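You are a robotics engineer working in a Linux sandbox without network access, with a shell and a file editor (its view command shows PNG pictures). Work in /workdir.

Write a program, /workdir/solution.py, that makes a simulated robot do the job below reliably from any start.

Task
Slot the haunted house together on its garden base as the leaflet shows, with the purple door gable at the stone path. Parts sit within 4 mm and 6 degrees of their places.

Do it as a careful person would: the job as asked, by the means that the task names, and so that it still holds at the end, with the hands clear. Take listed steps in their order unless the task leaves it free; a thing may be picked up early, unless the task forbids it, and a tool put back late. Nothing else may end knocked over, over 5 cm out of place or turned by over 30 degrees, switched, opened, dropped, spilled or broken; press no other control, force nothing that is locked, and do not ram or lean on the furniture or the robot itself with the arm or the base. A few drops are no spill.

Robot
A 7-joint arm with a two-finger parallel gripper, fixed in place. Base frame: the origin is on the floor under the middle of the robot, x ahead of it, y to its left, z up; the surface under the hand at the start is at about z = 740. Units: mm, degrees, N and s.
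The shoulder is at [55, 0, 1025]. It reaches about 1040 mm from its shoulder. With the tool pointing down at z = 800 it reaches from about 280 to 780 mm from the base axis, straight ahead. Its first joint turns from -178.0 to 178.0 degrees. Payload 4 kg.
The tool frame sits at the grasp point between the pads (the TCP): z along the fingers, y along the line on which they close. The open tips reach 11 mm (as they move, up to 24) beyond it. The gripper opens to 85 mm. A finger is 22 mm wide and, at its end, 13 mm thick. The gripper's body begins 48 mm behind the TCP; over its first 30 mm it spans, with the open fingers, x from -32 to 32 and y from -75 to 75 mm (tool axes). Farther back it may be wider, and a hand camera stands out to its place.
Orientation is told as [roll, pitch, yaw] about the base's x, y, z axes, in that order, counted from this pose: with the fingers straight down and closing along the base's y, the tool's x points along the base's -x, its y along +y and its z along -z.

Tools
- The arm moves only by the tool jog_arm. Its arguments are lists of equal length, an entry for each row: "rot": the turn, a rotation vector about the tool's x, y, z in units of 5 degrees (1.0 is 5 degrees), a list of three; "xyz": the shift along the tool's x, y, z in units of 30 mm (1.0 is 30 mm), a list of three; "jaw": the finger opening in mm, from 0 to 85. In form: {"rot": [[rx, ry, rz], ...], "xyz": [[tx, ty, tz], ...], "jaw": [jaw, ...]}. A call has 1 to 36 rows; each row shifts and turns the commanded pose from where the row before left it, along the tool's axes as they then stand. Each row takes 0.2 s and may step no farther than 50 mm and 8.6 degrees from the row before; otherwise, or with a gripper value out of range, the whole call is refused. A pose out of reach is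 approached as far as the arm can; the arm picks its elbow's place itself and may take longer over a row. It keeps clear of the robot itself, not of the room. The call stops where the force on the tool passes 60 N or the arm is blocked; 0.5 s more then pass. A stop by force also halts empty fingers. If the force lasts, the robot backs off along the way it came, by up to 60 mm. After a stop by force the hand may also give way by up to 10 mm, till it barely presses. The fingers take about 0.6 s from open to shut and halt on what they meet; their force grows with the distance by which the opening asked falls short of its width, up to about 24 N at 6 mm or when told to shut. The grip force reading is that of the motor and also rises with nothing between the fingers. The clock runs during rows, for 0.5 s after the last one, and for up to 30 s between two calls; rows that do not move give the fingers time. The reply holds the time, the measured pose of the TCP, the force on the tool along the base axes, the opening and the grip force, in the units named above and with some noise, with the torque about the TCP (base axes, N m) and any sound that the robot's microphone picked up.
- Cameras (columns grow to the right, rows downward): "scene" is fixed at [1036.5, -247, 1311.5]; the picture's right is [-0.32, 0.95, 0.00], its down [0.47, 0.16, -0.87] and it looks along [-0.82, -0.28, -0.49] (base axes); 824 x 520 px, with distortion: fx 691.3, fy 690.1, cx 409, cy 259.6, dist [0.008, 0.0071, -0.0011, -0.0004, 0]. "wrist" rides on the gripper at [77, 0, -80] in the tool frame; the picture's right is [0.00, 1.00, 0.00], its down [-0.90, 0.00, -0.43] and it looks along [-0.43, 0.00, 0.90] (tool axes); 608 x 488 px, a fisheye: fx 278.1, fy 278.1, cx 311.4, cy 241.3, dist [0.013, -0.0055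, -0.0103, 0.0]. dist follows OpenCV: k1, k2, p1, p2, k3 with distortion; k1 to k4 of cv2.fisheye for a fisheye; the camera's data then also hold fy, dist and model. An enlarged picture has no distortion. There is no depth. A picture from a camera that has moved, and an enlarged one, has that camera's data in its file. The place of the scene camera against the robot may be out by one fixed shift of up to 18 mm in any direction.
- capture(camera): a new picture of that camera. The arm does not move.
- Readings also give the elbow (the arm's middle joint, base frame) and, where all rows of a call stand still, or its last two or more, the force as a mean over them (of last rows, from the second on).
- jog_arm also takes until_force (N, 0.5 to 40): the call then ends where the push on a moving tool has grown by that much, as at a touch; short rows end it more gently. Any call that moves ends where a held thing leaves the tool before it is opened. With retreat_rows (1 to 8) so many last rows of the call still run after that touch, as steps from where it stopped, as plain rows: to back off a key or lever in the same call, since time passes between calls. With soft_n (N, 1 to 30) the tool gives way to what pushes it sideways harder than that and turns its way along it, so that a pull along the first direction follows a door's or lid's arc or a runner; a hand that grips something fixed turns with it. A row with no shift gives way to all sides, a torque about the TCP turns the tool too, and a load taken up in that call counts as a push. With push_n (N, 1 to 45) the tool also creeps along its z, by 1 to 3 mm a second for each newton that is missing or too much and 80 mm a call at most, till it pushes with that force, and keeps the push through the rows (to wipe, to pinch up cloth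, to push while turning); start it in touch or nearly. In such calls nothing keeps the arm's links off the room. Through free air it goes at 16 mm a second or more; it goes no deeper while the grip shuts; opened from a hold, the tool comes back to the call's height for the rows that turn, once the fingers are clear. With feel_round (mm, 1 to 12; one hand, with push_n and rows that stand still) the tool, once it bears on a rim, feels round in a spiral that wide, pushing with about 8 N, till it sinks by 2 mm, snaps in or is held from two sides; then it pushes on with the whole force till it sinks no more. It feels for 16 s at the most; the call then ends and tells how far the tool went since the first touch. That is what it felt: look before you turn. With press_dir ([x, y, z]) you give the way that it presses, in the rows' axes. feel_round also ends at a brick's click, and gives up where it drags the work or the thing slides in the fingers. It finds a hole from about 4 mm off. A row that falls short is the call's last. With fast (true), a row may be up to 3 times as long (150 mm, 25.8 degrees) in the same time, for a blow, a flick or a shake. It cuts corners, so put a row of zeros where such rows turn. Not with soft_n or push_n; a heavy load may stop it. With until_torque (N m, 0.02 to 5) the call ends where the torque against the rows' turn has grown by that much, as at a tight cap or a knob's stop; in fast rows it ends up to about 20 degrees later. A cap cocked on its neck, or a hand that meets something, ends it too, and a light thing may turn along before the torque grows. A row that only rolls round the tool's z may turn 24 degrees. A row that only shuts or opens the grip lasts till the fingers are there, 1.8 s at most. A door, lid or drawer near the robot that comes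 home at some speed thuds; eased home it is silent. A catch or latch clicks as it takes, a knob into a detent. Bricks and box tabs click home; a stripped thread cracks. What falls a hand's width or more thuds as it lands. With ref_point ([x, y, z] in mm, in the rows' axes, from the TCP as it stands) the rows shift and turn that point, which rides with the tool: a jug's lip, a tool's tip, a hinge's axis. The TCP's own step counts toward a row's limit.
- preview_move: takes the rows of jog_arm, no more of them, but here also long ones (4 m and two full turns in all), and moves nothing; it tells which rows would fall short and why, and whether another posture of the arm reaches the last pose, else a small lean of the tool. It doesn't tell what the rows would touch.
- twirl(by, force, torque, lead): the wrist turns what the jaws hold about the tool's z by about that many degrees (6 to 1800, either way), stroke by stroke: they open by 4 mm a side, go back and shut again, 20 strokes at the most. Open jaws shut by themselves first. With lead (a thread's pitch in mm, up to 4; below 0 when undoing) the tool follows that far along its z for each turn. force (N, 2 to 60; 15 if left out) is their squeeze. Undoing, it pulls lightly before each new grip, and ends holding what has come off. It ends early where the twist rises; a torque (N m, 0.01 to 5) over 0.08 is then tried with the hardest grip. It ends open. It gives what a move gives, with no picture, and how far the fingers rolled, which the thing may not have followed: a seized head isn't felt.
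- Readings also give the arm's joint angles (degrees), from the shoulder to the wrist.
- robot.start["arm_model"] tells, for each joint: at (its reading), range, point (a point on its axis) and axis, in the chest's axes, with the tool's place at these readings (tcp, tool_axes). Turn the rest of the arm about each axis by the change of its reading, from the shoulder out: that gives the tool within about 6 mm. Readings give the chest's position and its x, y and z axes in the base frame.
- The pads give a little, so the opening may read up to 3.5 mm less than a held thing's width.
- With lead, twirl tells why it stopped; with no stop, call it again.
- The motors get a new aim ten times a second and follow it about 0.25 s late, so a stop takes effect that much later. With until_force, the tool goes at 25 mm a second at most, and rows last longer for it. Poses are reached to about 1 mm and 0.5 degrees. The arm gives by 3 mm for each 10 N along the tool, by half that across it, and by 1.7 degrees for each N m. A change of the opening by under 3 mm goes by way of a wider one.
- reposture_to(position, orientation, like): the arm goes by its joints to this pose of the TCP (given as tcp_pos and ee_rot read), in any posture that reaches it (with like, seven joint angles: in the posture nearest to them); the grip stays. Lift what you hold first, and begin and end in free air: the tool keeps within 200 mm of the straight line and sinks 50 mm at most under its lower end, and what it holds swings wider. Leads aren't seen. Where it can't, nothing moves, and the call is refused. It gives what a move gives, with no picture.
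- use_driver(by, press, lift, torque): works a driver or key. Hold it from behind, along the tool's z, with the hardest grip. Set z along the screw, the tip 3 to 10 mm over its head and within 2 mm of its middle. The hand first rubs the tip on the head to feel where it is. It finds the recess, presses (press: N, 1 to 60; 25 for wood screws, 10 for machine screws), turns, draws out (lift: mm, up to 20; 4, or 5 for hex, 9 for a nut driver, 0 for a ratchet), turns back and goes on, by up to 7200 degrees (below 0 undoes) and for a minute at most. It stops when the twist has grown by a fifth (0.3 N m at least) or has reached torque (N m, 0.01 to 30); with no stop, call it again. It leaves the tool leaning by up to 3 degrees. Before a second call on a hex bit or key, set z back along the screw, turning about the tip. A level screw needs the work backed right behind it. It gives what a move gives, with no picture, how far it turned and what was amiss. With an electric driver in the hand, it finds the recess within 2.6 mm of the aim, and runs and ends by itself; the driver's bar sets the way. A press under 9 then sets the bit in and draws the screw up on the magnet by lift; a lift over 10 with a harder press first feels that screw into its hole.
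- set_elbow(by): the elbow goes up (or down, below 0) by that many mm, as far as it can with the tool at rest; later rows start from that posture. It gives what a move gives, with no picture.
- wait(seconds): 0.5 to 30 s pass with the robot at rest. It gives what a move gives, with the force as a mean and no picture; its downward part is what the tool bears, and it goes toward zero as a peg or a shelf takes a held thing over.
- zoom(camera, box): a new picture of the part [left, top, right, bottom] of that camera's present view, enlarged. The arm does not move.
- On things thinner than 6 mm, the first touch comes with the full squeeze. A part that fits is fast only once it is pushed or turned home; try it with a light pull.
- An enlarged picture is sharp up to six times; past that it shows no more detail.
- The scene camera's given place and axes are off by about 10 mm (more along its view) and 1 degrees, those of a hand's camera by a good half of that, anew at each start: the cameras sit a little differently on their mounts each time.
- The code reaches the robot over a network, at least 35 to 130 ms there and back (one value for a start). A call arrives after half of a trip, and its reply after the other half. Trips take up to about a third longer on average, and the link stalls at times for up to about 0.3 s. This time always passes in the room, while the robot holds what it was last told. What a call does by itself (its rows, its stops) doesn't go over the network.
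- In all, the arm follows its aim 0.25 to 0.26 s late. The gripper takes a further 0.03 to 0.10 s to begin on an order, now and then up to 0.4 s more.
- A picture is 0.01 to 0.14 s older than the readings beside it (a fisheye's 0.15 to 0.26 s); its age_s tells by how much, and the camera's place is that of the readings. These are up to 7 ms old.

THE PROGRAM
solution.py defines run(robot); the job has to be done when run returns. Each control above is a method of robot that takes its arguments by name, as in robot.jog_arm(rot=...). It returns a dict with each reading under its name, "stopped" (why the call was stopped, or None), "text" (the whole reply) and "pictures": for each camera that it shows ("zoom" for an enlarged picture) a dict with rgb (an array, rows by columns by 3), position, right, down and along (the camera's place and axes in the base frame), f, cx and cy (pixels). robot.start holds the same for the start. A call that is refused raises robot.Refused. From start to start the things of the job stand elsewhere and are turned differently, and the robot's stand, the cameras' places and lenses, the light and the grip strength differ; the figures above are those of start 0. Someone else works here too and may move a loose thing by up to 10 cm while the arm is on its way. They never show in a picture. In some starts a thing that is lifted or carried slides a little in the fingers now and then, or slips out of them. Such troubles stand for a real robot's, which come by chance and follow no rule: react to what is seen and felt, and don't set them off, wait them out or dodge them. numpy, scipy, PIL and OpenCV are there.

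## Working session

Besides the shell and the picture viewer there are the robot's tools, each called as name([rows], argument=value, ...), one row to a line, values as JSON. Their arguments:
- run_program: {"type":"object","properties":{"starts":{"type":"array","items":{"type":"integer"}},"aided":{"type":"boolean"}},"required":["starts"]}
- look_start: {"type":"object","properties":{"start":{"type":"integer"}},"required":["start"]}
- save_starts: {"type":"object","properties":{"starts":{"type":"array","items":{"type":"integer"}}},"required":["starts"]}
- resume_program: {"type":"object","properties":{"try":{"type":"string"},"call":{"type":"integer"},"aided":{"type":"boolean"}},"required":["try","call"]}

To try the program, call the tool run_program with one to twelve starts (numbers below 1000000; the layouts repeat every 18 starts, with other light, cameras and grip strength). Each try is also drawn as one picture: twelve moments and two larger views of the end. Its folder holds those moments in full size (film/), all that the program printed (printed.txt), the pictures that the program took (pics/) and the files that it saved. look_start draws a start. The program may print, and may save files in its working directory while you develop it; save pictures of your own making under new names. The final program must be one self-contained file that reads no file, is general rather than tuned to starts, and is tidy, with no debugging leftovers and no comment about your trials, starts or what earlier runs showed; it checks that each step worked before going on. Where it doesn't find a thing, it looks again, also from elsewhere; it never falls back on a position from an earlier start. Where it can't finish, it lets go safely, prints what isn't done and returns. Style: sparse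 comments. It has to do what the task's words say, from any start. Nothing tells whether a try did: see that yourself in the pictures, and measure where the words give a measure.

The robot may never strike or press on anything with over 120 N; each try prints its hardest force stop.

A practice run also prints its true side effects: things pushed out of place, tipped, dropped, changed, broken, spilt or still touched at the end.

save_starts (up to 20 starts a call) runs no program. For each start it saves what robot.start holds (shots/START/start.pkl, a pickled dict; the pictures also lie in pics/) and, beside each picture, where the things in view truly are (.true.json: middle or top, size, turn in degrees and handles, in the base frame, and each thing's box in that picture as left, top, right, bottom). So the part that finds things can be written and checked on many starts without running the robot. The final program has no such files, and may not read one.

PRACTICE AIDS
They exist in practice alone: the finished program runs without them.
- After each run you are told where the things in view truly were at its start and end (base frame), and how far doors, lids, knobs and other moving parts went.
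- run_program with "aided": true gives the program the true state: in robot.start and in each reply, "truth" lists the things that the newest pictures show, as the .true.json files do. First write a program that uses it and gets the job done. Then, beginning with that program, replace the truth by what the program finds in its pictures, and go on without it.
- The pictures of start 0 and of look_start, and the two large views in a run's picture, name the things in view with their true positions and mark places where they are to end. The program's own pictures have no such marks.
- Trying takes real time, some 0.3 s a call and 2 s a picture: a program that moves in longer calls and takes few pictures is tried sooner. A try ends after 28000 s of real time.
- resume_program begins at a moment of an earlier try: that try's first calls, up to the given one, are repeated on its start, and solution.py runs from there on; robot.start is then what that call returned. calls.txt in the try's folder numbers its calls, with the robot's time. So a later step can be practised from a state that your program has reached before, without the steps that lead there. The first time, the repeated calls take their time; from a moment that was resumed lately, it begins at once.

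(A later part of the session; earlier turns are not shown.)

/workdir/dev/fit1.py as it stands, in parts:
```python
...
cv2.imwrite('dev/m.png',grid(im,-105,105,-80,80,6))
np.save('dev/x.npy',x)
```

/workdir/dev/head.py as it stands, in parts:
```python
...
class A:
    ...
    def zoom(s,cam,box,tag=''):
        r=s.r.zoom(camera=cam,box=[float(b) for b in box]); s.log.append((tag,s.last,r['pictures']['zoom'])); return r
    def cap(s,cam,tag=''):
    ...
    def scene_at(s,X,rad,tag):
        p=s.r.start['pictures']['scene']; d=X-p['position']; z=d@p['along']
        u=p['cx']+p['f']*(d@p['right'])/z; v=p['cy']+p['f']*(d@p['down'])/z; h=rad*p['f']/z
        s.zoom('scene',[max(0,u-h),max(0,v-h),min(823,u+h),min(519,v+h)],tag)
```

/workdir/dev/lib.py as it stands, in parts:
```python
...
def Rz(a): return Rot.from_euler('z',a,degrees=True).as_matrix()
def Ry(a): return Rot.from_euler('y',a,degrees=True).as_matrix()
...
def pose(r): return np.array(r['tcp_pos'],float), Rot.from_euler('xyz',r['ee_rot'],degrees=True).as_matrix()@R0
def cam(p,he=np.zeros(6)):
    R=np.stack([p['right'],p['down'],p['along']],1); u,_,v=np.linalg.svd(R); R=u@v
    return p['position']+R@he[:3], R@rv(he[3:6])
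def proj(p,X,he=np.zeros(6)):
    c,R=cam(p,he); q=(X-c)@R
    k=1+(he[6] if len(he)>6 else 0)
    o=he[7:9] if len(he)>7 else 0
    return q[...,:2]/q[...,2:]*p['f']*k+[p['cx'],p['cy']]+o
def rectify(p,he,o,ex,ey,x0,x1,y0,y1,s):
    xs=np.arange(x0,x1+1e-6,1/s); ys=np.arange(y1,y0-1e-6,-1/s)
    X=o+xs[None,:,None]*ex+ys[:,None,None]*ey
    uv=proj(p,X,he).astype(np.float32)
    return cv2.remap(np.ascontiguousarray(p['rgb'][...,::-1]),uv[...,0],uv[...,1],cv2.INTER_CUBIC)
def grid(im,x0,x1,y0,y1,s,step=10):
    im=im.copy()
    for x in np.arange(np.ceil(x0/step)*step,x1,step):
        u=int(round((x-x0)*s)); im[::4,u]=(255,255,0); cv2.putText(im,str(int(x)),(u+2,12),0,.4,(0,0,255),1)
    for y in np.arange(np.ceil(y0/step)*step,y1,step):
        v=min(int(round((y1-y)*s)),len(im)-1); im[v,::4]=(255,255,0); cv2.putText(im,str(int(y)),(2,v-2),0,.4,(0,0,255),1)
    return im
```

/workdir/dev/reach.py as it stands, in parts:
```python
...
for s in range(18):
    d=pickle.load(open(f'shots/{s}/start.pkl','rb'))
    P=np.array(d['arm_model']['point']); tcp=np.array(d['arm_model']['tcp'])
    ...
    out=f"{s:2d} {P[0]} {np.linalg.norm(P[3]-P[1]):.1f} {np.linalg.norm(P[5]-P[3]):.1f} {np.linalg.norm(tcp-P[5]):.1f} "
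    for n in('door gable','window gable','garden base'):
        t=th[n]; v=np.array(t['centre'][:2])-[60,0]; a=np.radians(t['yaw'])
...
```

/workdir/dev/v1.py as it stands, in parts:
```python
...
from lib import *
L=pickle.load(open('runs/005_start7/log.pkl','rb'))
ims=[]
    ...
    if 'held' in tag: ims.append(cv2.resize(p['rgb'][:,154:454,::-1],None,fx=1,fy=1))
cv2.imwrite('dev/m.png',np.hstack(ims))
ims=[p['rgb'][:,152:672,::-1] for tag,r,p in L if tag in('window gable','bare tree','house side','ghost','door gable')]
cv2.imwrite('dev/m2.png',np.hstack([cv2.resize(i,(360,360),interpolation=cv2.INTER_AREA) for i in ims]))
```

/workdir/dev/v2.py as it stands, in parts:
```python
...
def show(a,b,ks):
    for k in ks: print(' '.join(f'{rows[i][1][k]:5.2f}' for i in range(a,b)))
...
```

```bash
cd /workdir; cat > dev/fit2.py <<'E'
import sys; sys.path.insert(0,'dev')
from lib import *
np.set_printoptions(suppress=True,linewidth=220)
x=np.load('dev/x.npy'); he=x[4:10]
L=pickle.load(open('runs/005_start7/log.pkl','rb')); L6=pickle.load(open('runs/006_start7/log.pkl','rb'))
segs=[((-88,-75),(88,-75)),((100,-63),(100,63)),((88,75),(-88,75)),((-100,63),(-100,-63))]
pts=[];tan=[]
for a,b in segs:
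    a=np.array(a+(0,),float);b=np.array(b+(0,),float)
    for t in np.linspace(0,1,40): pts.append(a+(b-a)*t); tan.append((b-a)/np.linalg.norm(b-a))
pts=np.array(pts)@Rz(x[3]).T+x[:3];tan=np.array(tan)@Rz(x[3]).T
def fit(p,h):
  for rng in (40,20,8,4,3):
    u=proj(p,pts,h); t=proj(p,pts+tan,h)-u; t/=np.linalg.norm(t,axis=1)[:,None]; n=np.c_[-t[:,1],t[:,0]]
    s=np.arange(-rng-2,rng+2.01,.1); q=u[:,None]+s[None,:,None]*n[:,None]
    im=p['rgb'].astype(float); g=im[...,1]-im[...,0]
    pr=map_coordinates(g,[q[...,1],q[...,0]],order=1); d=-gaussian_filter1d(pr,8,order=1,axis=1)*10
    k=d.argmax(1); ok=d.max(1)>4; m=u+s[k][:,None]*n
    r=least_squares(lambda h:((proj(p,pts,h)-m)*n).sum(1)[ok],h,loss='soft_l1',f_scale=.3); h=r.x
  print(h.round(2),np.median(abs(r.fun)),ok.sum()); return h
print(he)
for tag,r,p in L6:
    if tag=='base': hs=fit(p,np.zeros(6))
np.save('dev/hs.npy',hs)
ims=[]
for tag,r,p in L:
    if tag in('window gable','bare tree','house side','ghost','door gable'):
        q,Q=pose(r); q=q+[.62,.2,-.45]; c,_=cam(p,hs); sg=np.sign((c-q)@Q[:,1])
        dz={'window gable':22,'bare tree':40,'house side':14,'ghost':14,'door gable':22}[tag]
        H={'window gable':134,'bare tree':104,'house side':70,'ghost':67,'door gable':134}[tag]
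        if tag=='door gable': Q=Q@Ry(-15)
        o=q+Q[:,2]*(H-dz-12)+Q[:,1]*2*sg
        w=60 if 'able' in tag or 'side' in tag else 30
        im=grid(rectify(p,hs,o,Q[:,0],-Q[:,2],-w,w,-16,H-8,6),-w,w,-16,H-8,6)
        cv2.imwrite('dev/r_'+tag.replace(' ','_')+'.png',im); ims.append(im)
H=max(len(i) for i in ims); ims=[np.vstack([np.zeros((H-len(i),)+i.shape[1:],np.uint8),i]) for i in ims]
cv2.imwrite('dev/m.png',np.hstack([ims[0],ims[4]]))
cv2.imwrite('dev/m2.png',np.hstack([ims[1],ims[2],ims[3]])[-520:])
E
python3 dev/fit2.py
```

```text
[-1.43604777  6.40943122  4.95072945 -0.05471784  0.1048543  -0.09632968]
[-1.11  6.51  5.   -0.06  0.06 -0.12] 0.004005307333859544 160
[-0.48  6.71  5.17 -0.   -0.11 -0.12] 0.01681907913144874 160
[-1.25  6.46  5.22 -0.03  0.02 -0.11] 0.011997581903852927 160
[ 3.64  6.12 -3.11 -0.43 -0.51 -0.44] 0.0062245431312397265 160
```

View /workdir/dev/m.png

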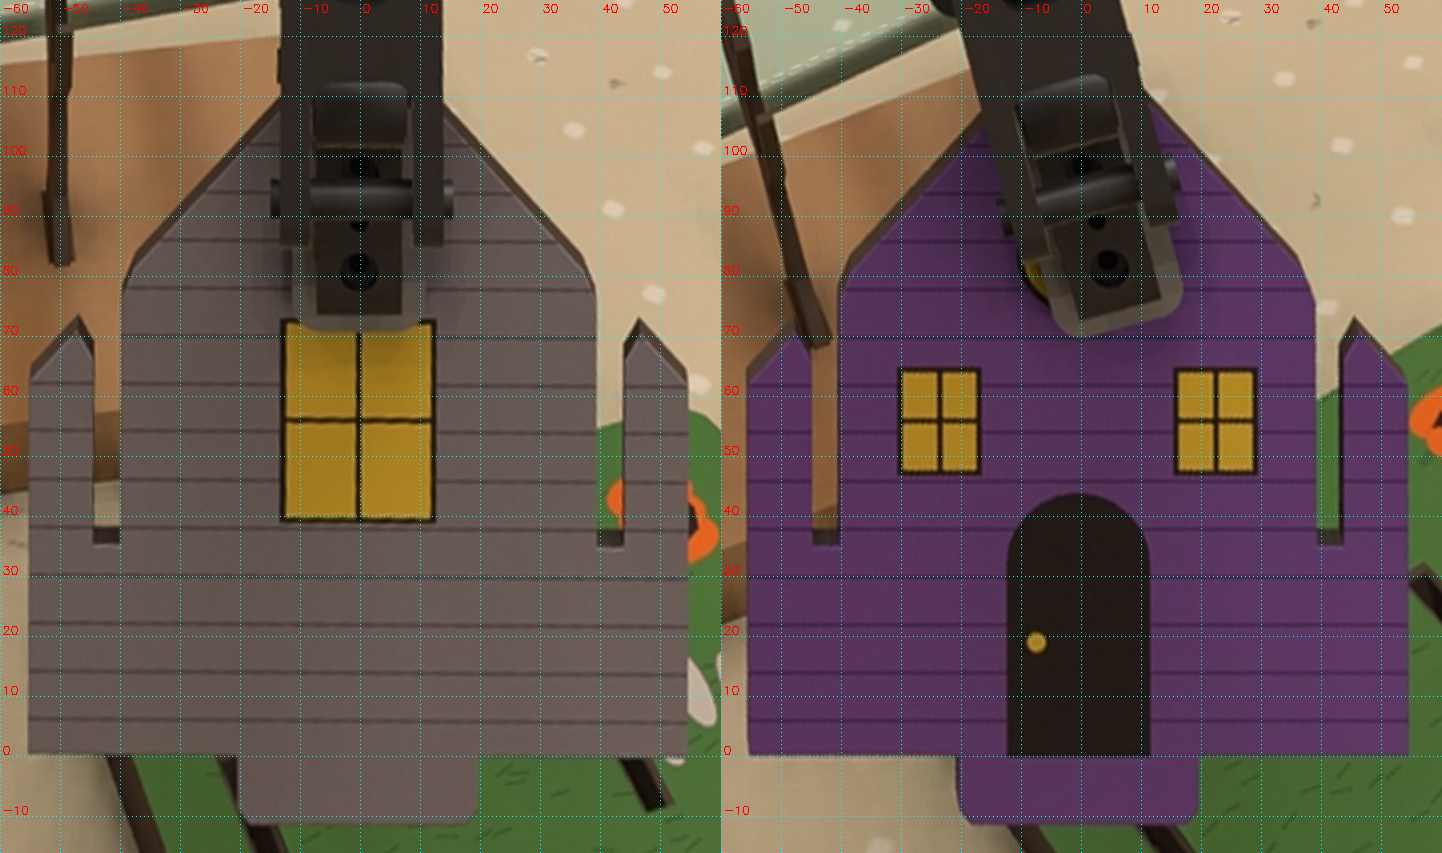

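View /workdir/dev/m2.png

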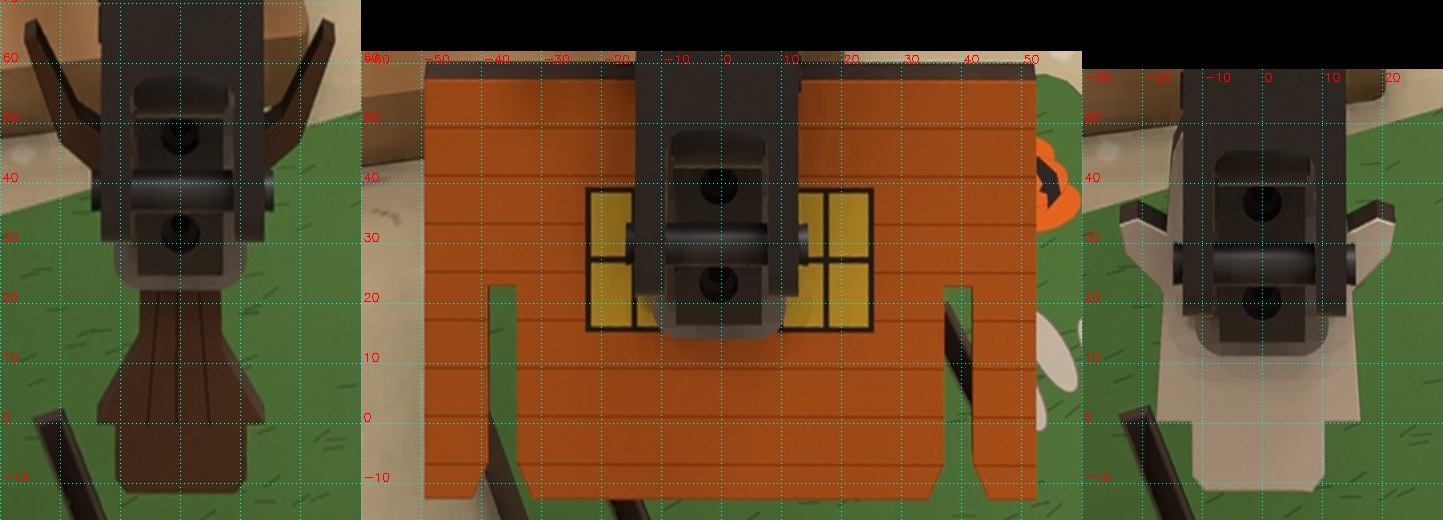

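```bash
cd /workdir; cat > dev/fit3.py <<'E'
import sys; sys.path.insert(0,'dev')
from lib import *
x=np.load('dev/x.npy'); he=x[4:10]
L6=pickle.load(open('runs/006_start7/log.pkl','rb'))
roof=[p for t,r,p in L6 if t=='roof']; A=[p for t,r,p in L6 if t=='rackA']; B=[p for t,r,p in L6 if t=='rackB']
bias=np.array([.62,.2,-.45]); Z=np.array([0,0,1.])
ims=[]
for p,c,yaw,w,H in[(B[1],(116,-451.3,756),-174,30,96),(A[1],(546,-371,756),178,30,96)]:
    R=Rz(yaw); ims.append(grid(rectify(p,he,np.array(c)+bias-2*R[:,1],R[:,0],Z,-w,w,-4,H,7),-w,w,-4,H,7))
R=Rz(-154); o=np.array([343,-332,740])+bias
ims.append(grid(rectify(roof[3],he,o+52*R[:,1]*1,R[:,0],Z,-70,70,-4,96,7),-70,70,-4,96,7))
cv2.imwrite('dev/m.png',np.hstack(ims[:2]))
cv2.imwrite('dev/m2.png',np.hstack([cv2.resize(p['rgb'][...,::-1],(450,450),interpolation=cv2.INTER_AREA) for p in roof]))
E
python3 dev/fit3.py
```

```text
(no output)
```

View /workdir/dev/m.png

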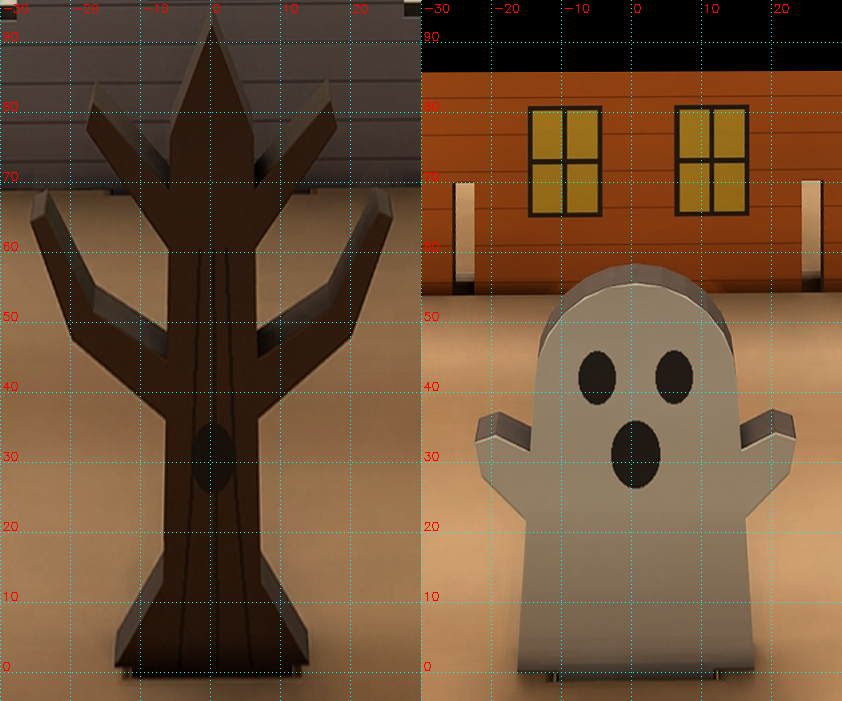

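View /workdir/dev/m2.png

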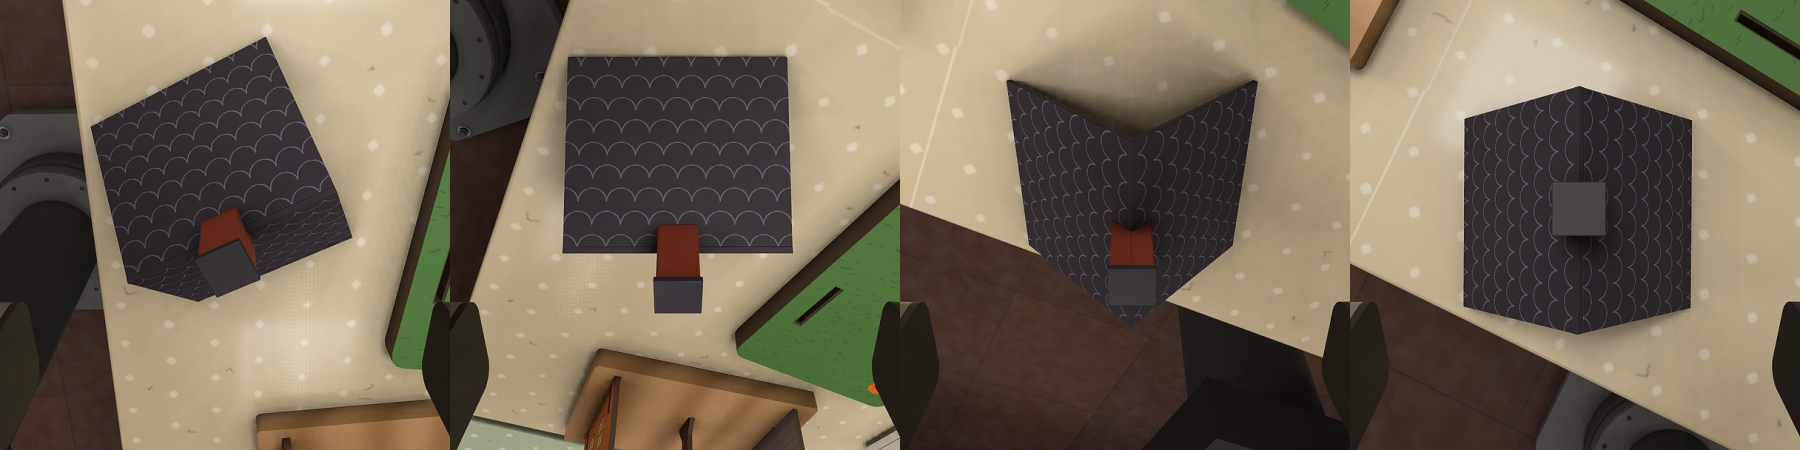

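```bash
cd /workdir; cat > dev/vision.py <<'E'
"""Slots the haunted house together on its garden base."""
import cv2
import numpy as np
from scipy.ndimage import map_coordinates
from scipy.spatial.transform import Rotation


# ---------------------------------------------------------------- poses

def pose(at=(0, 0, 0), turn=(0, 0, 0)):
    T = np.eye(4)
    T[:3, :3] = Rotation.from_rotvec(turn, degrees=True).as_matrix()
    T[:3, 3] = at
    return T


def flat(x, y, z, yaw=0):
    return pose((x, y, z), (0, 0, yaw))


def carry(T, points):
    return np.asarray(points, float) @ T[:3, :3].T + T[:3, 3]


def inv(T):
    return np.linalg.inv(T)


def turn_of(T):
    return Rotation.from_matrix(T[:3, :3]).as_rotvec(degrees=True)


def vector_of(T):
    return np.r_[T[:3, 3], turn_of(T)]


def bearing(v):
    return np.degrees(np.arctan2(v[1], v[0]))


def wrap(angle):
    return (angle + 180) % 360 - 180


def norm(v):
    return np.linalg.norm(v, axis=-1)


# ---------------------------------------------------------------- the kit

def tint(rgb):
    """Log colour as two chroma values and a brightness."""
    r, g, b = np.moveaxis(np.log(np.asarray(rgb, np.float32) + 10), -1, 0)
    return np.stack([r - g, b - g, (r + g + b) / 3], -1)


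PALETTE = dict(green=(85, 125, 70), orange=(150, 66, 20), purple=(80, 46, 88), grey=(95, 80, 76),
               white=(150, 135, 115), bark=(55, 33, 20), rim=(82, 58, 44), slate=(55, 49, 56),
               brick=(115, 45, 30), wood=(190, 135, 88), pumpkin=(225, 100, 45), stone=(200, 188, 170))
COLOUR = {name: i for i, name in enumerate(PALETTE)}
TINTS = tint(list(PALETTE.values()))
SPREAD = np.array([0.13, 0.18, 0.45], np.float32)
UPRIGHT = pose(turn=(90, 0, 0))


def mirrored(half):
    return np.array(half + [(-x, y) for x, y in half[::-1] if x], float)


def rounded(a, b, r):
    return np.array([((a - r) * sx + r * np.cos(t), (b - r) * sy + r * np.sin(t))
                     for k, (sx, sy) in enumerate([(1, 1), (-1, 1), (-1, -1), (1, -1)])
                     for t in np.radians(90 * k + np.arange(4) * 30)])


def oblong(x0, x1, y0, y1):
    return np.array([(x0, y0), (x1, y0), (x1, y1), (x0, y1)], float)


def within(outline, points):
    a, b = outline, np.roll(outline, -1, 0)
    x, y = points[:, :1], points[:, 1:2]
    rise = np.where(b[:, 1] == a[:, 1], 1e-9, b[:, 1] - a[:, 1])
    cut = ((a[:, 1] > y) != (b[:, 1] > y)) & (x < a[:, 0] + (y - a[:, 1]) * (b[:, 0] - a[:, 0]) / rise)
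    return cut.sum(1) % 2 == 1


class Prism:
    """An anticlockwise outline drawn out from low to high along the z of its frame."""

    def __init__(self, outline, low, high, face=None, rim=None, frame=np.eye(4), holes=(), step=3.0):
        self.outline, self.low, self.high, self.frame = outline, low, high, frame
        rows, up = [], np.array([0, 0, 1.0])
        for loop in [outline] + [hole[::-1] for hole in holes]:
            for a, b in zip(loop, np.roll(loop, -1, 0)):
                length = norm(b - a)
                along = np.r_[(b - a) / length, 0]
                out = np.cross(along, up)
                n = int(round(length / step)) if length > 2 else 0
                for k in range(n):
                    for z, sign in ((low, -1), (high, 1)):
                        p = np.r_[a + (b - a) * (k + 0.5) / n, z]
                        if face:
                            rows.append([*p, *along, *-out, *up * sign, COLOUR[face], 8])
                        if rim:
                            rows.append([*p, *along, *-up * sign, *out, COLOUR[rim], high - low])
                n = max(3, int((high - low) / step)) if rim else 0
                for k in range(n):
                    for end, sign in ((a, 1), (b, -1)):
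                        p = np.r_[end, low + (high - low) * (k + 1) / (n + 1)]
                        rows.append([*p, *up, *along * sign, *out, COLOUR[rim], length])
        # A row: point, tangent, way into its surface, that surface's normal, colour and breadth.
        self.edges = placed(frame, np.array(rows, float).reshape(-1, 14))

    def hides(self, T, points, eye):
        back = inv(T @ self.frame)
        p = carry(back, points)
        ray = carry(back, eye) - p
        rise = np.where(abs(ray[:, 2]) < 1e-6, 1e-6, ray[:, 2])
        t = np.sort(np.c_[self.low - p[:, 2], self.high - p[:, 2]] / rise[:, None], 1).clip(0, 1)
        some = np.flatnonzero(t[:, 1] > t[:, 0])
        start = p[some, :2] + t[some, :1] * ray[some, :2]
        span = ((t[some, 1:] - t[some, :1]) * ray[some, :2])[:, None]
        side = np.roll(self.outline, -1, 0) - self.outline
        gap = self.outline - start[:, None]
        det = span[..., 0] * side[:, 1] - span[..., 1] * side[:, 0] + 1e-12
        u = (gap[..., 0] * side[:, 1] - gap[..., 1] * side[:, 0]) / det
        v = (gap[..., 0] * span[..., 1] - gap[..., 1] * span[..., 0]) / det
        hidden = np.zeros(len(p), bool)
        hidden[some] = ((u > 0) & (u < 1) & (v > 0) & (v < 1)).any(1) | within(self.outline, start)
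        return hidden

    def holds(self, T, points, margin):
        p = carry(inv(T @ self.frame), points)
        near = (p[:, 2] > self.low - margin) & (p[:, 2] < self.high + margin)
        outline = self.outline.astype(np.float32)
        return any(cv2.pointPolygonTest(outline, (x, y), True) > -margin for x, y in p[near, :2])


def placed(T, edges):
    moved = edges.copy()
    moved[:, :12] = (edges[:, :12].reshape(-1, 4, 3) @ T[:3, :3].T).reshape(-1, 12)
    moved[:, :3] += T[:3, 3]
    return moved


def plate(half, colour):
    return [Prism(mirrored(half), -2, 2, colour, 'rim', UPRIGHT, step=2.5)]


def tab(w):
    return [(w - 1.5, -11.5), (w, -10), (w, 0)]


GABLE = tab(20) + [(55, 0), (55, 62), (46.5, 71.3), (44.3, 67), (44.3, 35.3), (39.7, 35.3), (39.7, 75),
                   (37.5, 81.1), (0, 122)]
SIDE = [(33.5, 0), (35.7, 6), (35.7, 35.3), (40.3, 35.3), (40.3, 6), (42.5, 0), (51, 0), (51, 70)]
GHOST = tab(11) + [(17, 0), (15.8, 22), (22, 28), (23, 33), (20, 34), (15.2, 31.5), (14.2, 43), (13, 47.5),
                   (9.8, 51.7), (5.2, 54.5), (0, 55.5)]
TREE = tab(11) + [(14, 0), (13.8, 2), (7, 14), (6.6, 36), (20, 47.5), (26, 64), (23.5, 65.5), (17, 52),
                  (6.5, 44.5), (6.2, 60), (18, 77), (16.5, 81), (6.2, 69), (6, 76), (0, 92)]
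ROOF = [(0, 66.3), (60.8, 0), (63, 2), (0, 70.7)]
SLOTS = {'window gable': (-28, 56, 20), 'door gable': (-28, -20, 20), 'ghost': (60, -48, 11), 'tree': (68, 30, 11)}
THICK = 16.0

SHAPES = {
    'base': [Prism(rounded(100, 75, 10), -THICK, 0, 'green',
                   holes=[oblong(x - w - 1.5, x + w + 1.5, y - 3.4, y + 3.4) for x, y, w in SLOTS.values()])],
    'rack': [Prism(rounded(61, 95, 6), -THICK, 0, 'wood', step=4)],
    'window gable': plate(GABLE, 'grey'),
    'door gable': plate(GABLE, 'purple'),
    'side': plate(SIDE, 'orange'),
    'ghost': plate(GHOST, 'white'),
    'tree': plate(TREE, 'bark'),
    'roof': [Prism(mirrored(ROOF)[:-1] if False else np.array(ROOF + [(-63, 2), (-60.8, 0)], float), -52, 52, None, 'slate', UPRIGHT),
             Prism(oblong(-9, 9, -9, 9), 61, 94.5, None, 'brick'),
             Prism(oblong(-10.5, 10.5, -10.5, 10.5), 94.5, 97.5, 'slate')],
}


class Thing:
    """A body whose pose is kept relative to whatever it stands in."""

    def __init__(self, kind, local, parent=None):
        self.kind, self.local, self.parent = kind, local, parent
        self.prisms = SHAPES[kind]

    @property
    def T(self):
        return self.parent.T @ self.local if self.parent else self.local

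    def put(self, T, parent):
        self.local, self.parent = (inv(parent.T) @ T if parent else T), parent


def hand_shape(tool, opening):
    """The fingers and the palm, as far as they block the wrist camera's view."""
    gap, tip = opening / 2, 25 - 13 * (opening / 85) ** 2
    blocks = [Prism(oblong(-34, 34, -75, 75), -120, -46)]
    for near, far, x, z in ((0.2, 9, 12.5, tip), (5, 19, 15, tip - 3), (4, 42, 21, tip - 24)):
        blocks += [Prism(oblong(-x, x, gap + near, gap + far), -50, z),
                   Prism(oblong(-x, x, -gap - far, -gap - near), -50, z)]
    return [(block, tool) for block in blocks]


# ---------------------------------------------------------------- seeing

class Camera:
    def __init__(self):
        self.mount = np.eye(4)
        self.cast = np.zeros(3, np.float32)


class View:
    def __init__(self, picture, camera, blockers=()):
        self.picture, self.camera, self.blockers = picture, camera, list(blockers)
        self.rgb = picture['rgb'].astype(np.float32)
        self.size = np.array(self.rgb.shape[1::-1])
        self.given = np.eye(4)
        axes = np.stack([picture['right'], picture['down'], picture['along']], 1)
        self.given[:3, :3] = Rotation.from_matrix(axes).as_matrix()
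        self.given[:3, 3] = picture['position']

    @property
    def T(self):
        return self.given @ self.camera.mount

    def project(self, points, T=None):
        pic = self.picture
        q = carry(inv(self.T if T is None else T), points)
        xy = q[..., :2] / np.maximum(q[..., 2:], 1e-3)
        r2 = (xy ** 2).sum(-1, keepdims=True) + 1e-12
        if pic.get('model') == 'fisheye':
            a = np.arctan(np.sqrt(r2))
            xy = xy * a * (1 + sum(k * a ** (2 * i + 2) for i, k in enumerate(pic['dist']))) / np.sqrt(r2)
            xy = np.where(a > 1.1, 99, xy)
        elif 'dist' in pic:
            k1, k2 = pic['dist'][:2]
            xy = xy * (1 + k1 * np.minimum(r2, 1) + k2 * np.minimum(r2, 1) ** 2)
        return xy * (pic['f'], pic.get('fy', pic['f'])) + (pic['cx'], pic['cy'])

    def shows(self, uv, border=1):
        return ((uv > border) & (uv < self.size - 1 - border)).all(-1)

    def sample(self, uv, blur=0):
        rgb = cv2.GaussianBlur(self.rgb, (0, 0), blur) if blur else self.rgb
        return np.stack([map_coordinates(rgb[..., c], [uv[..., 1], uv[..., 0]], order=1, mode='nearest')
                         for c in range(3)], -1)

    def unlike(self, rgb, colour):
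        return (((tint(rgb) - self.camera.cast - TINTS[colour]) / SPREAD) ** 2).sum(-1)

    def clear(self, points, world):
        """Which points nothing hides."""
        free = np.ones(len(points), bool)
        for prism, T in self.blockers + [(p, thing.T) for thing in world for p in thing.prisms]:
            free[free] = ~prism.hides(T, points[free], self.T[:3, 3])
        return free

    def outline(self, things, world):
        """The edge samples of these things that ought to show."""
        e = np.vstack([placed(thing.T, prism.edges) for thing in things for prism in thing.prisms])
        sight = self.T[:3, 3] - e[:, :3]
        e = e[((sight * e[:, 9:12]).sum(1) > 0.03 * norm(sight)) & self.shows(self.project(e[:, :3]), 6)]
        at, across = self.across(e)
        breadth = -((self.project(e[:, :3] + e[:, 6:9] * e[:, 13:]) - at) * across).sum(1)
        e = e[breadth > 4]
        return e[self.clear(e[:, :3] + 0.05 * e[:, 9:12] + 0.3 * e[:, 6:9], world)]

    def across(self, edges):
        """Where edge samples fall in the picture, and the way out of their surfaces."""
        at = self.project(edges[:, :3])
        along = self.project(edges[:, :3] + 0.5 * edges[:, 3:6]) - at
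        out = np.c_[along[:, 1], -along[:, 0]] / (norm(along)[:, None] + 1e-9)
        inward = self.project(edges[:, :3] + 0.5 * edges[:, 6:9]) - at
        return at, out * -np.sign((out * inward).sum(1))[:, None]

    def match(self, edges, reach):
        """For each sample, where within reach (mm) its surface's colour ends."""
        at, out = self.across(edges)
        scale = self.picture['f'] / norm(edges[:, :3] - self.T[:3, 3])
        span = np.maximum(reach * scale, 1.5)
        step = max(0.75, np.median(span) / 14)
        n = int(span.max() / step) + 5
        s = np.arange(-n, n + 1) * step
        rgb = self.sample(at[:, None] + s[None, :, None] * out[:, None], max(0.7, 0.6 * step))
        slope = norm(rgb[:, 2:] - rgb[:, :-2])
        level = norm(rgb[:, 2:] + rgb[:, :-2]) / 2 + 25
        unlike = self.unlike(rgb, edges[:, 12].astype(int)[:, None])
        inner, outer = unlike[:, :-6], unlike[:, 6:]
        before, here, after = slope[:, 1:-3], slope[:, 2:-2], slope[:, 3:-1]
        contrast = here / level[:, 2:-2]
        s = s[3:-3]
        score = (contrast / (contrast + 0.15) * np.exp(-inner / 8) * np.where(outer > inner + 1, 1, 0.5)
                 * np.exp(-0.4 * (s / span[:, None]) ** 2))
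        score *= (here >= before) & (here > after) & (contrast > 0.04) & (abs(s) <= span[:, None])
        rows, k = np.arange(len(edges)), score.argmax(1)
        a, b, c = before[rows, k], here[rows, k], after[rows, k]
        found = s[k] + step * np.clip((a - c) / (2 * (a - 2 * b + c) - 1e-6), -0.5, 0.5)
        return at + found[:, None] * out, out, scale, score[rows, k] > 0.1


def fit(views, thing, world, slack, reaches, with_mount=False, alone=False):
    """Fits a thing's pose, and its parts with it, to the edges in these views.

    slack is how far each of the pose's six numbers is trusted. Returns the share of
    the edges that were found where the fit puts them, and the pose's uncertainty.
    """
    group = [t for t in world if t is thing or (t.parent is thing and not alone)]
    camera, first, first_mount = views[0].camera, thing.T, views[0].camera.mount
    slack = np.r_[slack, [8, 8, 8, 1.5, 1.5, 1.5] if with_mount else np.zeros(6)]
    free = np.flatnonzero(slack)
    x, doubt, share = np.zeros(12), np.zeros(12), 0.0
    for reach in reaches:
        sights, total = [], 0
        for view in views:
            edges = view.outline(group, world)
            if len(edges):
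                spot, out, scale, ok = view.match(edges, reach)
                sights.append((view, carry(inv(thing.T), edges[ok, :3]), spot[ok], out[ok], scale[ok]))
                total += len(edges)
        if sum(len(s[1]) for s in sights) < 12:
            share = 0.0
            break
        scale = np.concatenate([s[4] for s in sights])

        def misses(x):
            T, mount = first @ pose(x[:3], x[3:6]), first_mount @ pose(x[6:9], x[9:])
            return np.concatenate([((v.project(carry(T, p), v.given @ mount if with_mount else None) - spot)
                                    * out).sum(1) for v, p, spot, out, _ in sights])

        for soft in (0.6, 0.3, 0.2, 0.15):
            miss = misses(x)
            J = np.stack([(misses(x + 0.01 * np.eye(12)[k]) - miss) / 0.01 for k in free], 1)
            width = np.maximum(soft * reach * scale, 0.5)
            w = 1 / (1 + (miss / width) ** 2) ** 2 / (2 * width) ** 2
            H = J.T @ (J * w[:, None]) + np.diag(slack[free] ** -2.0)
            x[free] -= np.linalg.solve(H, J.T @ (w * miss) + x[free] / slack[free] ** 2)
        doubt[free] = np.sqrt(np.diag(np.linalg.inv(H)))
        thing.put(first @ pose(x[:3], x[3:6]), thing.parent)
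        camera.mount = first_mount @ pose(x[6:9], x[9:])
        share = (abs(misses(x)) < np.maximum(0.45 * scale, 1.0)).sum() / total
    return share, doubt[:6]


def patches(kind):
    """Rows of point and colour by which a thing is known from afar; colour -1 - c means anything but c."""
    def grid(outline, step):
        low, high = outline.min(0), outline.max(0)
        xs, ys = (np.linspace(a + 4, b - 4, int((b - a) / step) + 1) for a, b in zip(low, high))
        points = np.array([(x, y) for x in xs for y in ys])
        return points[within(outline, points)]

    def ring(a, b, z, colour):
        return [(*p, z, -1 - COLOUR[colour]) for t in np.linspace(-0.9, 0.9, 6)
                for p in ((a, t * b), (-a, t * b), (t * a, b), (t * a, -b))]

    if kind == 'base':
        rows = [(x, y, 0, COLOUR['green']) for x, y in grid(oblong(-97, 97, -72, 72), 24) if x > -10 or y > -15]
        rows += [(x, y, 0, COLOUR['pumpkin']) for x in (-80, -72, -64) for y in (-46, -53)]
        rows += [(x, y, 0, COLOUR['stone']) for x in (-32, -24) for y in (-28, -48, -68)]
        rows += ring(109, 84, 0, 'green')
    elif kind == 'rack':
        rows = [(x, y, 0, COLOUR['wood']) for x, y in grid(oblong(-59, 59, -93, 93), 26)] + ring(71, 105, 0, 'wood')
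    elif kind == 'roof':
        rows = [(x, y, 70.7 - 1.09 * abs(x), COLOUR['slate']) for x, y in grid(oblong(-61, 61, -50, 50), 17)]
        rows += [(0, 0, z, COLOUR['brick']) for z in (76, 82)]
        rows += [(x, y, max(2, 70.7 - 1.09 * abs(x)), c) for x, y, _, c in ring(71, 60, 0, 'slate')]
    else:
        prism = SHAPES[kind][0]
        step = 18 if np.ptp(prism.outline[:, 0]) > 60 else 11
        rows = [(x, 0, z, prism.edges[0, 12]) for x, z in grid(prism.outline, step) if z > 12]
    return np.array(rows, float)


def search(views, rows, centre, z, radius, cell=4.0, yaws=range(0, 360, 6)):
    """The level pose near centre at which these patches best match the pictures, and its score."""
    pad, n = int(150 / cell), int(radius / cell)
    line = np.arange(-n - pad, n + pad + 1) * cell
    ground = np.stack(np.meshgrid(line + centre[0], line + centre[1], indexing='ij'), -1)
    keys = [(int(c), 8 * round(h / 8)) for h, c in rows[:, 2:]]
    spots, likeness, maps = {}, {}, {}
    for colour, h in set(keys):
        plain = max(colour, -1 - colour)
        if h not in spots:
            points = np.dstack([ground, np.full(ground.shape[:2], z + h)])
            spots[h] = [v.project(points).astype(np.float32) for v in views]
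        if plain not in likeness:
            likeness[plain] = [cv2.GaussianBlur(np.exp(-v.unlike(v.rgb, plain) / 4), (0, 0), 1.2) for v in views]
        total = sum(cv2.remap(like, uv, None, cv2.INTER_LINEAR) for like, uv in zip(likeness[plain], spots[h]))
        seen = sum(v.shows(uv) for v, uv in zip(views, spots[h]))
        maps[colour, h] = (total / np.maximum(seen, 1) * (1 if colour >= 0 else -1)).astype(np.float32)
    best = (-np.inf, None)
    for yaw in yaws:
        score = np.zeros((2 * n + 1, 2 * n + 1), np.float32)
        for key, (i, j, _) in zip(keys, np.rint(carry(flat(0, 0, 0, yaw), rows[:, :3]) / cell).astype(int) + pad):
            score += maps[key][i:i + 2 * n + 1, j:j + 2 * n + 1]
        i, j = np.unravel_index(score.argmax(), score.shape)
        if score[i, j] > best[0]:
            best = (score[i, j], flat(*ground[i + pad, j + pad], z, yaw))
    return best[1], best[0] / (rows[:, 3] >= 0).sum()
E
sed -i 's/mirrored(ROOF)\[:-1\] if False else //' dev/vision.py
cat > dev/t1.py <<'E'
import sys,pickle,json,time; sys.path.insert(0,'dev')
from vision import *
np.set_printoptions(suppress=True,linewidth=220,precision=2)
for s in range(18):
    d=pickle.load(open(f'shots/{s}/start.pkl','rb'))
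    th={t['name']:t for t in json.load(open(f'shots/{s}/pics/000_scene.true.json'))['things']}
    v=View(d['pictures']['scene'],Camera()); t=time.time()
    T,sc=search([v],patches('base'),(200,-200),756,750,cell=8,yaws=range(0,360,10))
    b=th['garden base']; P=patches('base'); g=v.sample(v.project(carry(T,P[P[:,3]==0,:3])))
    w=d['pictures']['wrist']; 
    print(s,T[:2,3]-b['centre'][:2],round(wrap(bearing(T[:,0])-b['yaw'])),round(sc,2),round(time.time()-t,1),np.median(tint(g),0)-TINTS[0],w['position']-d['tcp_pos'],w['along'].round(3),w['f'],w['rgb'].shape,w.get('model'))
E
python3 dev/t1.py
```

```text
0 [-37. -33.] 5 0.73 0.2 [ 0.04 -0.09 -0.03] [-75.9  -0.9  79.5] [ 0.43  0.   -0.9 ] 278.1 (488, 608, 3) fisheye
1 [ -2. -31.] 1 0.77 0.2 [ 0.04 -0.12 -0.08] [-76.    0.   79.5] [ 0.43 -0.   -0.9 ] 278.1 (488, 608, 3) fisheye
2 [-44.  -5.] 5 0.79 0.2 [-0.03 -0.08  0.06] [-77.2  -0.7  79.6] [ 0.43 -0.   -0.9 ] 278.1 (488, 608, 3) fisheye
3 [ 0. -1.] -2 0.75 0.2 [ 0.03 -0.09  0.11] [-77.6   0.9  79.2] [ 0.43 -0.   -0.9 ] 278.1 (488, 608, 3) fisheye
4 [ -3. -15.] 2 0.85 0.2 [ 0.03 -0.04  0.09] [-77.6   0.3  79.5] [ 0.43 -0.   -0.9 ] 278.1 (488, 608, 3) fisheye
5 [11. -7.] 5 0.78 0.2 [ 0.05 -0.04  0.08] [-77.1   1.   79.7] [ 0.43  0.   -0.9 ] 278.1 (488, 608, 3) fisheye
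6 [ -9. -31.] 2 0.77 0.2 [ 0.   -0.07  0.13] [-77.    0.9  79.6] [ 0.43 -0.   -0.9 ] 278.1 (488, 608, 3) fisheye
7 [-19.  -2.] -5 0.8 0.2 [ 0.03 -0.09 -0.01] [-76.5   0.1  79.8] [ 0.43 -0.   -0.9 ] 278.1 (488, 608, 3) fisheye
8 [-14.  12.] 1 0.79 0.2 [ 0.06 -0.06 -0.13] [-77.8  -0.1  79.7] [ 0.43  0.   -0.9 ] 278.1 (488, 608, 3) fisheye
9 [-6. -5.] 3 0.79 0.2 [ 0.04 -0.1   0.04] [-76.5  -0.4  79.6] [ 0.43 -0.   -0.9 ] 278.1 (488, 608, 3) fisheye
10 [-13. -29.] 1 0.78 0.2 [ 0.04 -0.03  0.13] [-77.1  -0.7  79.8] [ 0.43 -0.   -0.9 ] 278.1 (488, 608, 3) fisheye
11 [-6.  9.] -1 0.76 0.2 [ 0.07 -0.09 -0.03] [-77.7   0.   80. ] [ 0.43  0.   -0.9 ] 278.1 (488, 608, 3) fisheye
12 [ 6. 18.] -2 0.82 0.2 [ 0.03 -0.04 -0.03] [-77.7   0.3  79.6] [ 0.43 -0.   -0.9 ] 278.1 (488, 608, 3) fisheye
13 [-48.  -8.] -4 0.75 0.2 [ 0.02 -0.07 -0.01] [-76.1  -0.3  79.5] [ 0.43 -0.   -0.9 ] 278.1 (488, 608, 3) fisheye
14 [ -1. -20.] 3 0.79 0.2 [ 0.02 -0.07  0.11] [-77.5   0.6  79.4] [ 0.43 -0.   -0.9 ] 278.1 (488, 608, 3) fisheye
15 [ 26. -16.] -2 0.79 0.3 [ 0.05 -0.03  0.1 ] [-77.8   0.2  79.4] [ 0.43 -0.   -0.9 ] 278.1 (488, 608, 3) fisheye
16 [-10.  -3.] 0 0.8 0.2 [ 0.07 -0.04  0.01] [-76.1   0.1  79.4] [ 0.43 -0.   -0.9 ] 278.1 (488, 608, 3) fisheye
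17 [  4. -12.] -4 0.77 0.2 [ 0.05 -0.01  0.01] [-77.1  -0.7  79.8] [ 0.43  0.   -0.9 ] 278.1 (488, 608, 3) fisheye
```

```bash
cd /workdir; cat > dev/dbg.py <<'E'
import numpy as np, cv2
def overlay(v,things,world,reach=1.0,zoom=1):
    im=cv2.resize(np.ascontiguousarray(v.picture['rgb'][...,::-1]),None,fx=zoom,fy=zoom)
    e=v.outline(things,world)
    if len(e):
        at,_=v.across(e); spot,out,scale,ok=v.match(e,reach)
        for a,s,k,sc in zip(at,spot,ok,scale):
            good=k and np.linalg.norm(a-s)<max(1,.45*sc)
            P=lambda q:tuple(int(x) for x in np.rint((q+.5)*zoom-.5))
            cv2.circle(im,P(a),1,(0,255,0) if good else (0,255,255) if k else (0,0,255),-1)
            if k and not good: cv2.line(im,P(a),P(s),(0,255,255))
    return im
E
cat > dev/t2.py <<'E'
import sys,pickle,json,time; sys.path.insert(0,'dev')
from vision import *
from dbg import overlay
np.set_printoptions(suppress=True,linewidth=220,precision=2)
L=pickle.load(open('runs/005_start7/log.pkl','rb')); L6=pickle.load(open('runs/006_start7/log.pkl','rb'))
def tool(r):
    T=np.eye(4); T[:3,:3]=Rotation.from_euler('xyz',r['ee_rot'],degrees=True).as_matrix()@np.diag([-1.,1,-1]); T[:3,3]=np.array(r['tcp_pos'])+[.62,.2,-.45]; return T
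W=Camera(); S=Camera(); S.cast[:]=[.03,-.09,0]
def V(r,p):
    near=norm(p['position']-r['tcp_pos'])<200
    return View(p,W if near else S,hand_shape(tool(r),r['opening']))
base=Thing('base',flat(312,-515,756,-3)); 
rB=Thing('rack',flat(119,-453,756,-172)); rA=Thing('rack',flat(540,-443,756,180)); roof=Thing('roof',flat(345,-335,740,-151))
parts=[Thing('window gable',flat(0,75,0),rB),Thing('tree',flat(0,0,0),rB),Thing('side',flat(0,-75,-11.5),rB),
       Thing('door gable',flat(0,75,0),rA),Thing('side',flat(0,0,-11.5),rA),Thing('ghost',flat(0,-75,0),rA)]
world=[base,rA,rB,roof]+parts
vs=[V(r,p) for t,r,p in L6 if t=='base']
t=time.time(); print(fit(vs[:3],base,world,[20,20,10,0,0,10],[14,8,4,2,1,1],True),vector_of(base.T),vector_of(W.mount),time.time()-t)
print(fit(vs[3:],base,world,[0]*6,[14,8,4,2,1,1],True),vector_of(S.mount))
ims=[]
for th,tag in((rA,'rackA'),(rB,'rackB'),(roof,'roof')):
    T0=th.T
    for v in [V(r,p) for t,r,p in L6 if t==tag]:
        th.put(T0,None); t=time.time(); print(tag,fit([v],th,world,[20,20,0,0,0,10],[10,5,2.5,1,1]),th.T[:3,3],bearing(th.T[:,0]),time.time()-t)
    if tag=='roof': v=[V(r,p) for t,r,p in L6 if t==tag][0]
    else: v=[V(r,p) for t,r,p in L6 if t==tag][0]
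    fit([v],th,world,[20,20,0,0,0,10],[3,1,1])
    ims.append(overlay(v,[x for x in world if x is th or x.parent is th],world))
cv2.imwrite('dev/m.png',np.hstack(ims))
ims=[]
for name,th,dz,H in[('window gable',parts[0],22,122),('bare tree',parts[1],40,92),('house side',parts[2],14,70),('ghost',parts[5],14,55.5),('door gable',parts[3],22,122)]:
    g={t:(r,p) for t,r,p in L}
    v=V(*g[name+' above']); rk=th.parent; T0=rk.T; rk.put(T0@flat(3,-3,0,2),None)
    print(name,'above',fit([v],rk,world,[20,20,0,0,0,10],[8,4,2,1,1])[0],vector_of(inv(T0)@rk.T))
    r,p=g[name+' held']; Tt=tool(r)
    nom=Tt@pose(turn=(0,-15 if 'door' in name else 0,0))@pose((0,0,H-dz),(180,0,0))
    h=Thing(th.kind,nom); w=[h]
    print('  scene',fit([V(*g[name])],h,w,[5,.1,5,.1,5,.1],[4,2,1,1]),vector_of(inv(nom)@h.T)); ref=h.T
    for d in([0,0,0,0,0,0],[2,0,-3,0,3,0],[-2,0,-3,0,-3,0]):
        h.put(ref@pose(d[:3],d[3:]),None); v=V(r,p)
        print('  wrist',fit([v],h,w,[5,.4,5,.4,5,.4],[6,3,1.5,.7,.5,.5]),vector_of(inv(ref)@h.T))
    h.put(ref,None);fit([v],h,w,[5,.4,5,.4,5,.4],[1.5,.7,.5,.5]); ims.append(overlay(v,w,w,.5)[:,204:404])
cv2.imwrite('dev/m2.png',np.hstack(ims))
E
python3 dev/t2.py
```

```text
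(np.float64(0.9786802030456853), array([0.04, 0.03, 0.14, 0.  , 0.  , 0.29])) [ 315.63 -518.02  755.24    0.      0.     -5.28] [-0.75  6.1   5.38 -0.1  -0.05  0.07] 0.3990616798400879
(np.float64(0.5059880239520959), array([0., 0., 0., 0., 0., 0.])) [ 0.75  0.43  4.65 -0.31 -0.14 -0.46]
rackA (np.float64(0.7054380664652568), array([0.03, 0.04, 0.  , 0.  , 0.  , 0.02])) [ 544.03 -445.82  756.  ] 178.39658307740962 0.17713642120361328
rackA (np.float64(0.875), array([0.05, 0.07, 0.  , 0.  , 0.  , 0.05])) [ 544.21 -445.35  756.  ] 178.49401931733303 0.125746488571167
rackB (np.float64(0.7328170377541142), array([0.03, 0.03, 0.  , 0.  , 0.  , 0.03])) [ 116.36 -450.72  756.  ] -173.6882661586393 0.3445863723754883
rackB (np.float64(0.8413597733711048), array([0.03, 0.04, 0.  , 0.  , 0.  , 0.04])) [ 116.44 -450.95  756.  ] -173.6931222758047 0.18037676811218262
roof (np.float64(0.7679738562091504), array([0.08, 0.04, 0.  , 0.  , 0.  , 0.08])) [ 343.6  -331.63  740.  ] -154.3044030872452 0.09800219535827637
roof (np.float64(0.8166666666666667), array([0.07, 0.07, 0.  , 0.  , 0.  , 0.11])) [ 344.   -331.59  740.  ] -153.9501624267094 0.08015990257263184
roof (np.float64(0.6892857142857143), array([0.06, 0.08, 0.  , 0.  , 0.  , 0.07])) [ 344.46 -332.35  740.  ] -153.54066492662653 0.10002541542053223
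roof (np.float64(0.625), array([0.04, 0.05, 0.  , 0.  , 0.  , 0.06])) [ 343.57 -331.16  740.  ] -154.1983351936715 0.09263420104980469
window gable above 0.8237762237762237 [-0.17  0.57  0.    0.    0.    0.12]
  scene (np.float64(0.115625), array([0.34, 0.1 , 0.24, 0.1 , 0.31, 0.1 ])) [ 0.25  0.    1.12  0.   -0.2  -0.  ]
  wrist (np.float64(0.8762886597938144), array([1.3 , 0.22, 1.24, 0.1 , 0.97, 0.16])) [-1.16 -0.03 -1.59  0.01  0.83  0.04]
  wrist (np.float64(0.8441558441558441), array([3.31, 0.32, 1.36, 0.16, 2.33, 0.2 ])) [ 3.45  0.03 -8.68  0.04  2.35  0.03]
  wrist (np.float64(0.8131868131868132), array([3.39, 0.32, 1.66, 0.16, 2.43, 0.19])) [-1.81  0.03  3.19  0.06 -3.15  0.03]
bare tree above 0.678 [-0.14 -0.2   0.    0.    0.   -0.05]
  scene (np.float64(0.16363636363636364), array([0.25, 0.1 , 0.42, 0.1 , 3.18, 0.1 ])) [-0.28 -0.    1.81 -0.    1.63 -0.  ]
  wrist (np.float64(0.7404580152671756), array([0.18, 0.06, 0.48, 0.06, 0.16, 0.21])) [ 1.57 -0.16 -2.8  -0.06 -2.37 -0.01]
  wrist (np.float64(0.5714285714285714), array([0.18, 0.09, 0.51, 0.07, 0.16, 0.33])) [ 1.42 -0.13 -1.4   0.13  3.68 -0.05]
  wrist (np.float64(0.7480916030534351), array([0.18, 0.06, 0.41, 0.06, 0.13, 0.22])) [ 1.5  -0.16 -3.01 -0.06 -2.44 -0.01]
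house side above 0.4689655172413793 [-1.35  0.32  0.    0.    0.    0.94]
  scene (np.float64(0.2717948717948718), array([0.12, 0.1 , 0.19, 0.1 , 0.14, 0.1 ])) [-1.38 -0.    0.27  0.    0.54  0.01]
  wrist (np.float64(0.8970588235294118), array([1.28, 0.23, 1.21, 0.17, 1.05, 0.1 ])) [ 3.04  0.09 -1.27 -0.01 -0.42  0.02]
  wrist (np.float64(0.9117647058823529), array([1.33, 0.23, 1.16, 0.17, 1.05, 0.1 ])) [ 3.24  0.09 -1.53 -0.   -0.6   0.03]
  wrist (np.float64(0.9117647058823529), array([1.24, 0.23, 1.26, 0.17, 1.05, 0.1 ])) [ 3.32  0.09 -1.61 -0.   -0.67  0.03]
ghost above 0.7851239669421488 [ 0.03  0.05  0.    0.    0.   -0.18]
  scene (0.0, array([0., 0., 0., 0., 0., 0.])) [ 0.  0.  0.  0. -0. -0.]
  wrist (np.float64(0.7083333333333334), array([0.23, 0.12, 0.57, 0.13, 0.26, 0.34])) [ 0.75 -0.04  3.11 -0.01 -0.38 -0.02]
  wrist (np.float64(0.5897435897435898), array([0.29, 0.17, 0.31, 0.19, 0.33, 0.28])) [ 0.55 -0.01 -5.32  0.05  3.68  0.01]
  wrist (np.float64(0.58), array([0.19, 0.12, 0.41, 0.12, 0.31, 0.34])) [-0.7  -0.08 -1.2  -0.09 -3.73 -0.01]
door gable above 0.8062953995157385 [-0.32 -1.11  0.    0.    0.    0.1 ]
  scene (np.float64(0.05244755244755245), array([0.54, 0.1 , 0.33, 0.1 , 0.5 , 0.1 ])) [ 0.95  0.    0.31  0.   -0.82 -0.  ]
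  wrist (np.float64(0.9384615384615385), array([0.15, 0.16, 0.72, 0.07, 0.14, 0.12])) [-1.   -0.1  -1.22 -0.    0.59 -0.  ]
  wrist (np.float64(0.7718120805369127), array([0.16, 0.22, 0.43, 0.12, 0.14, 0.11])) [-1.68  0.07 -1.49  0.1   6.15 -0.04]
  wrist (np.float64(0.7926829268292683), array([0.14, 0.24, 1.26, 0.11, 0.16, 0.17])) [ 2.4   0.16  3.71  0.15 -5.56 -0.03]
```

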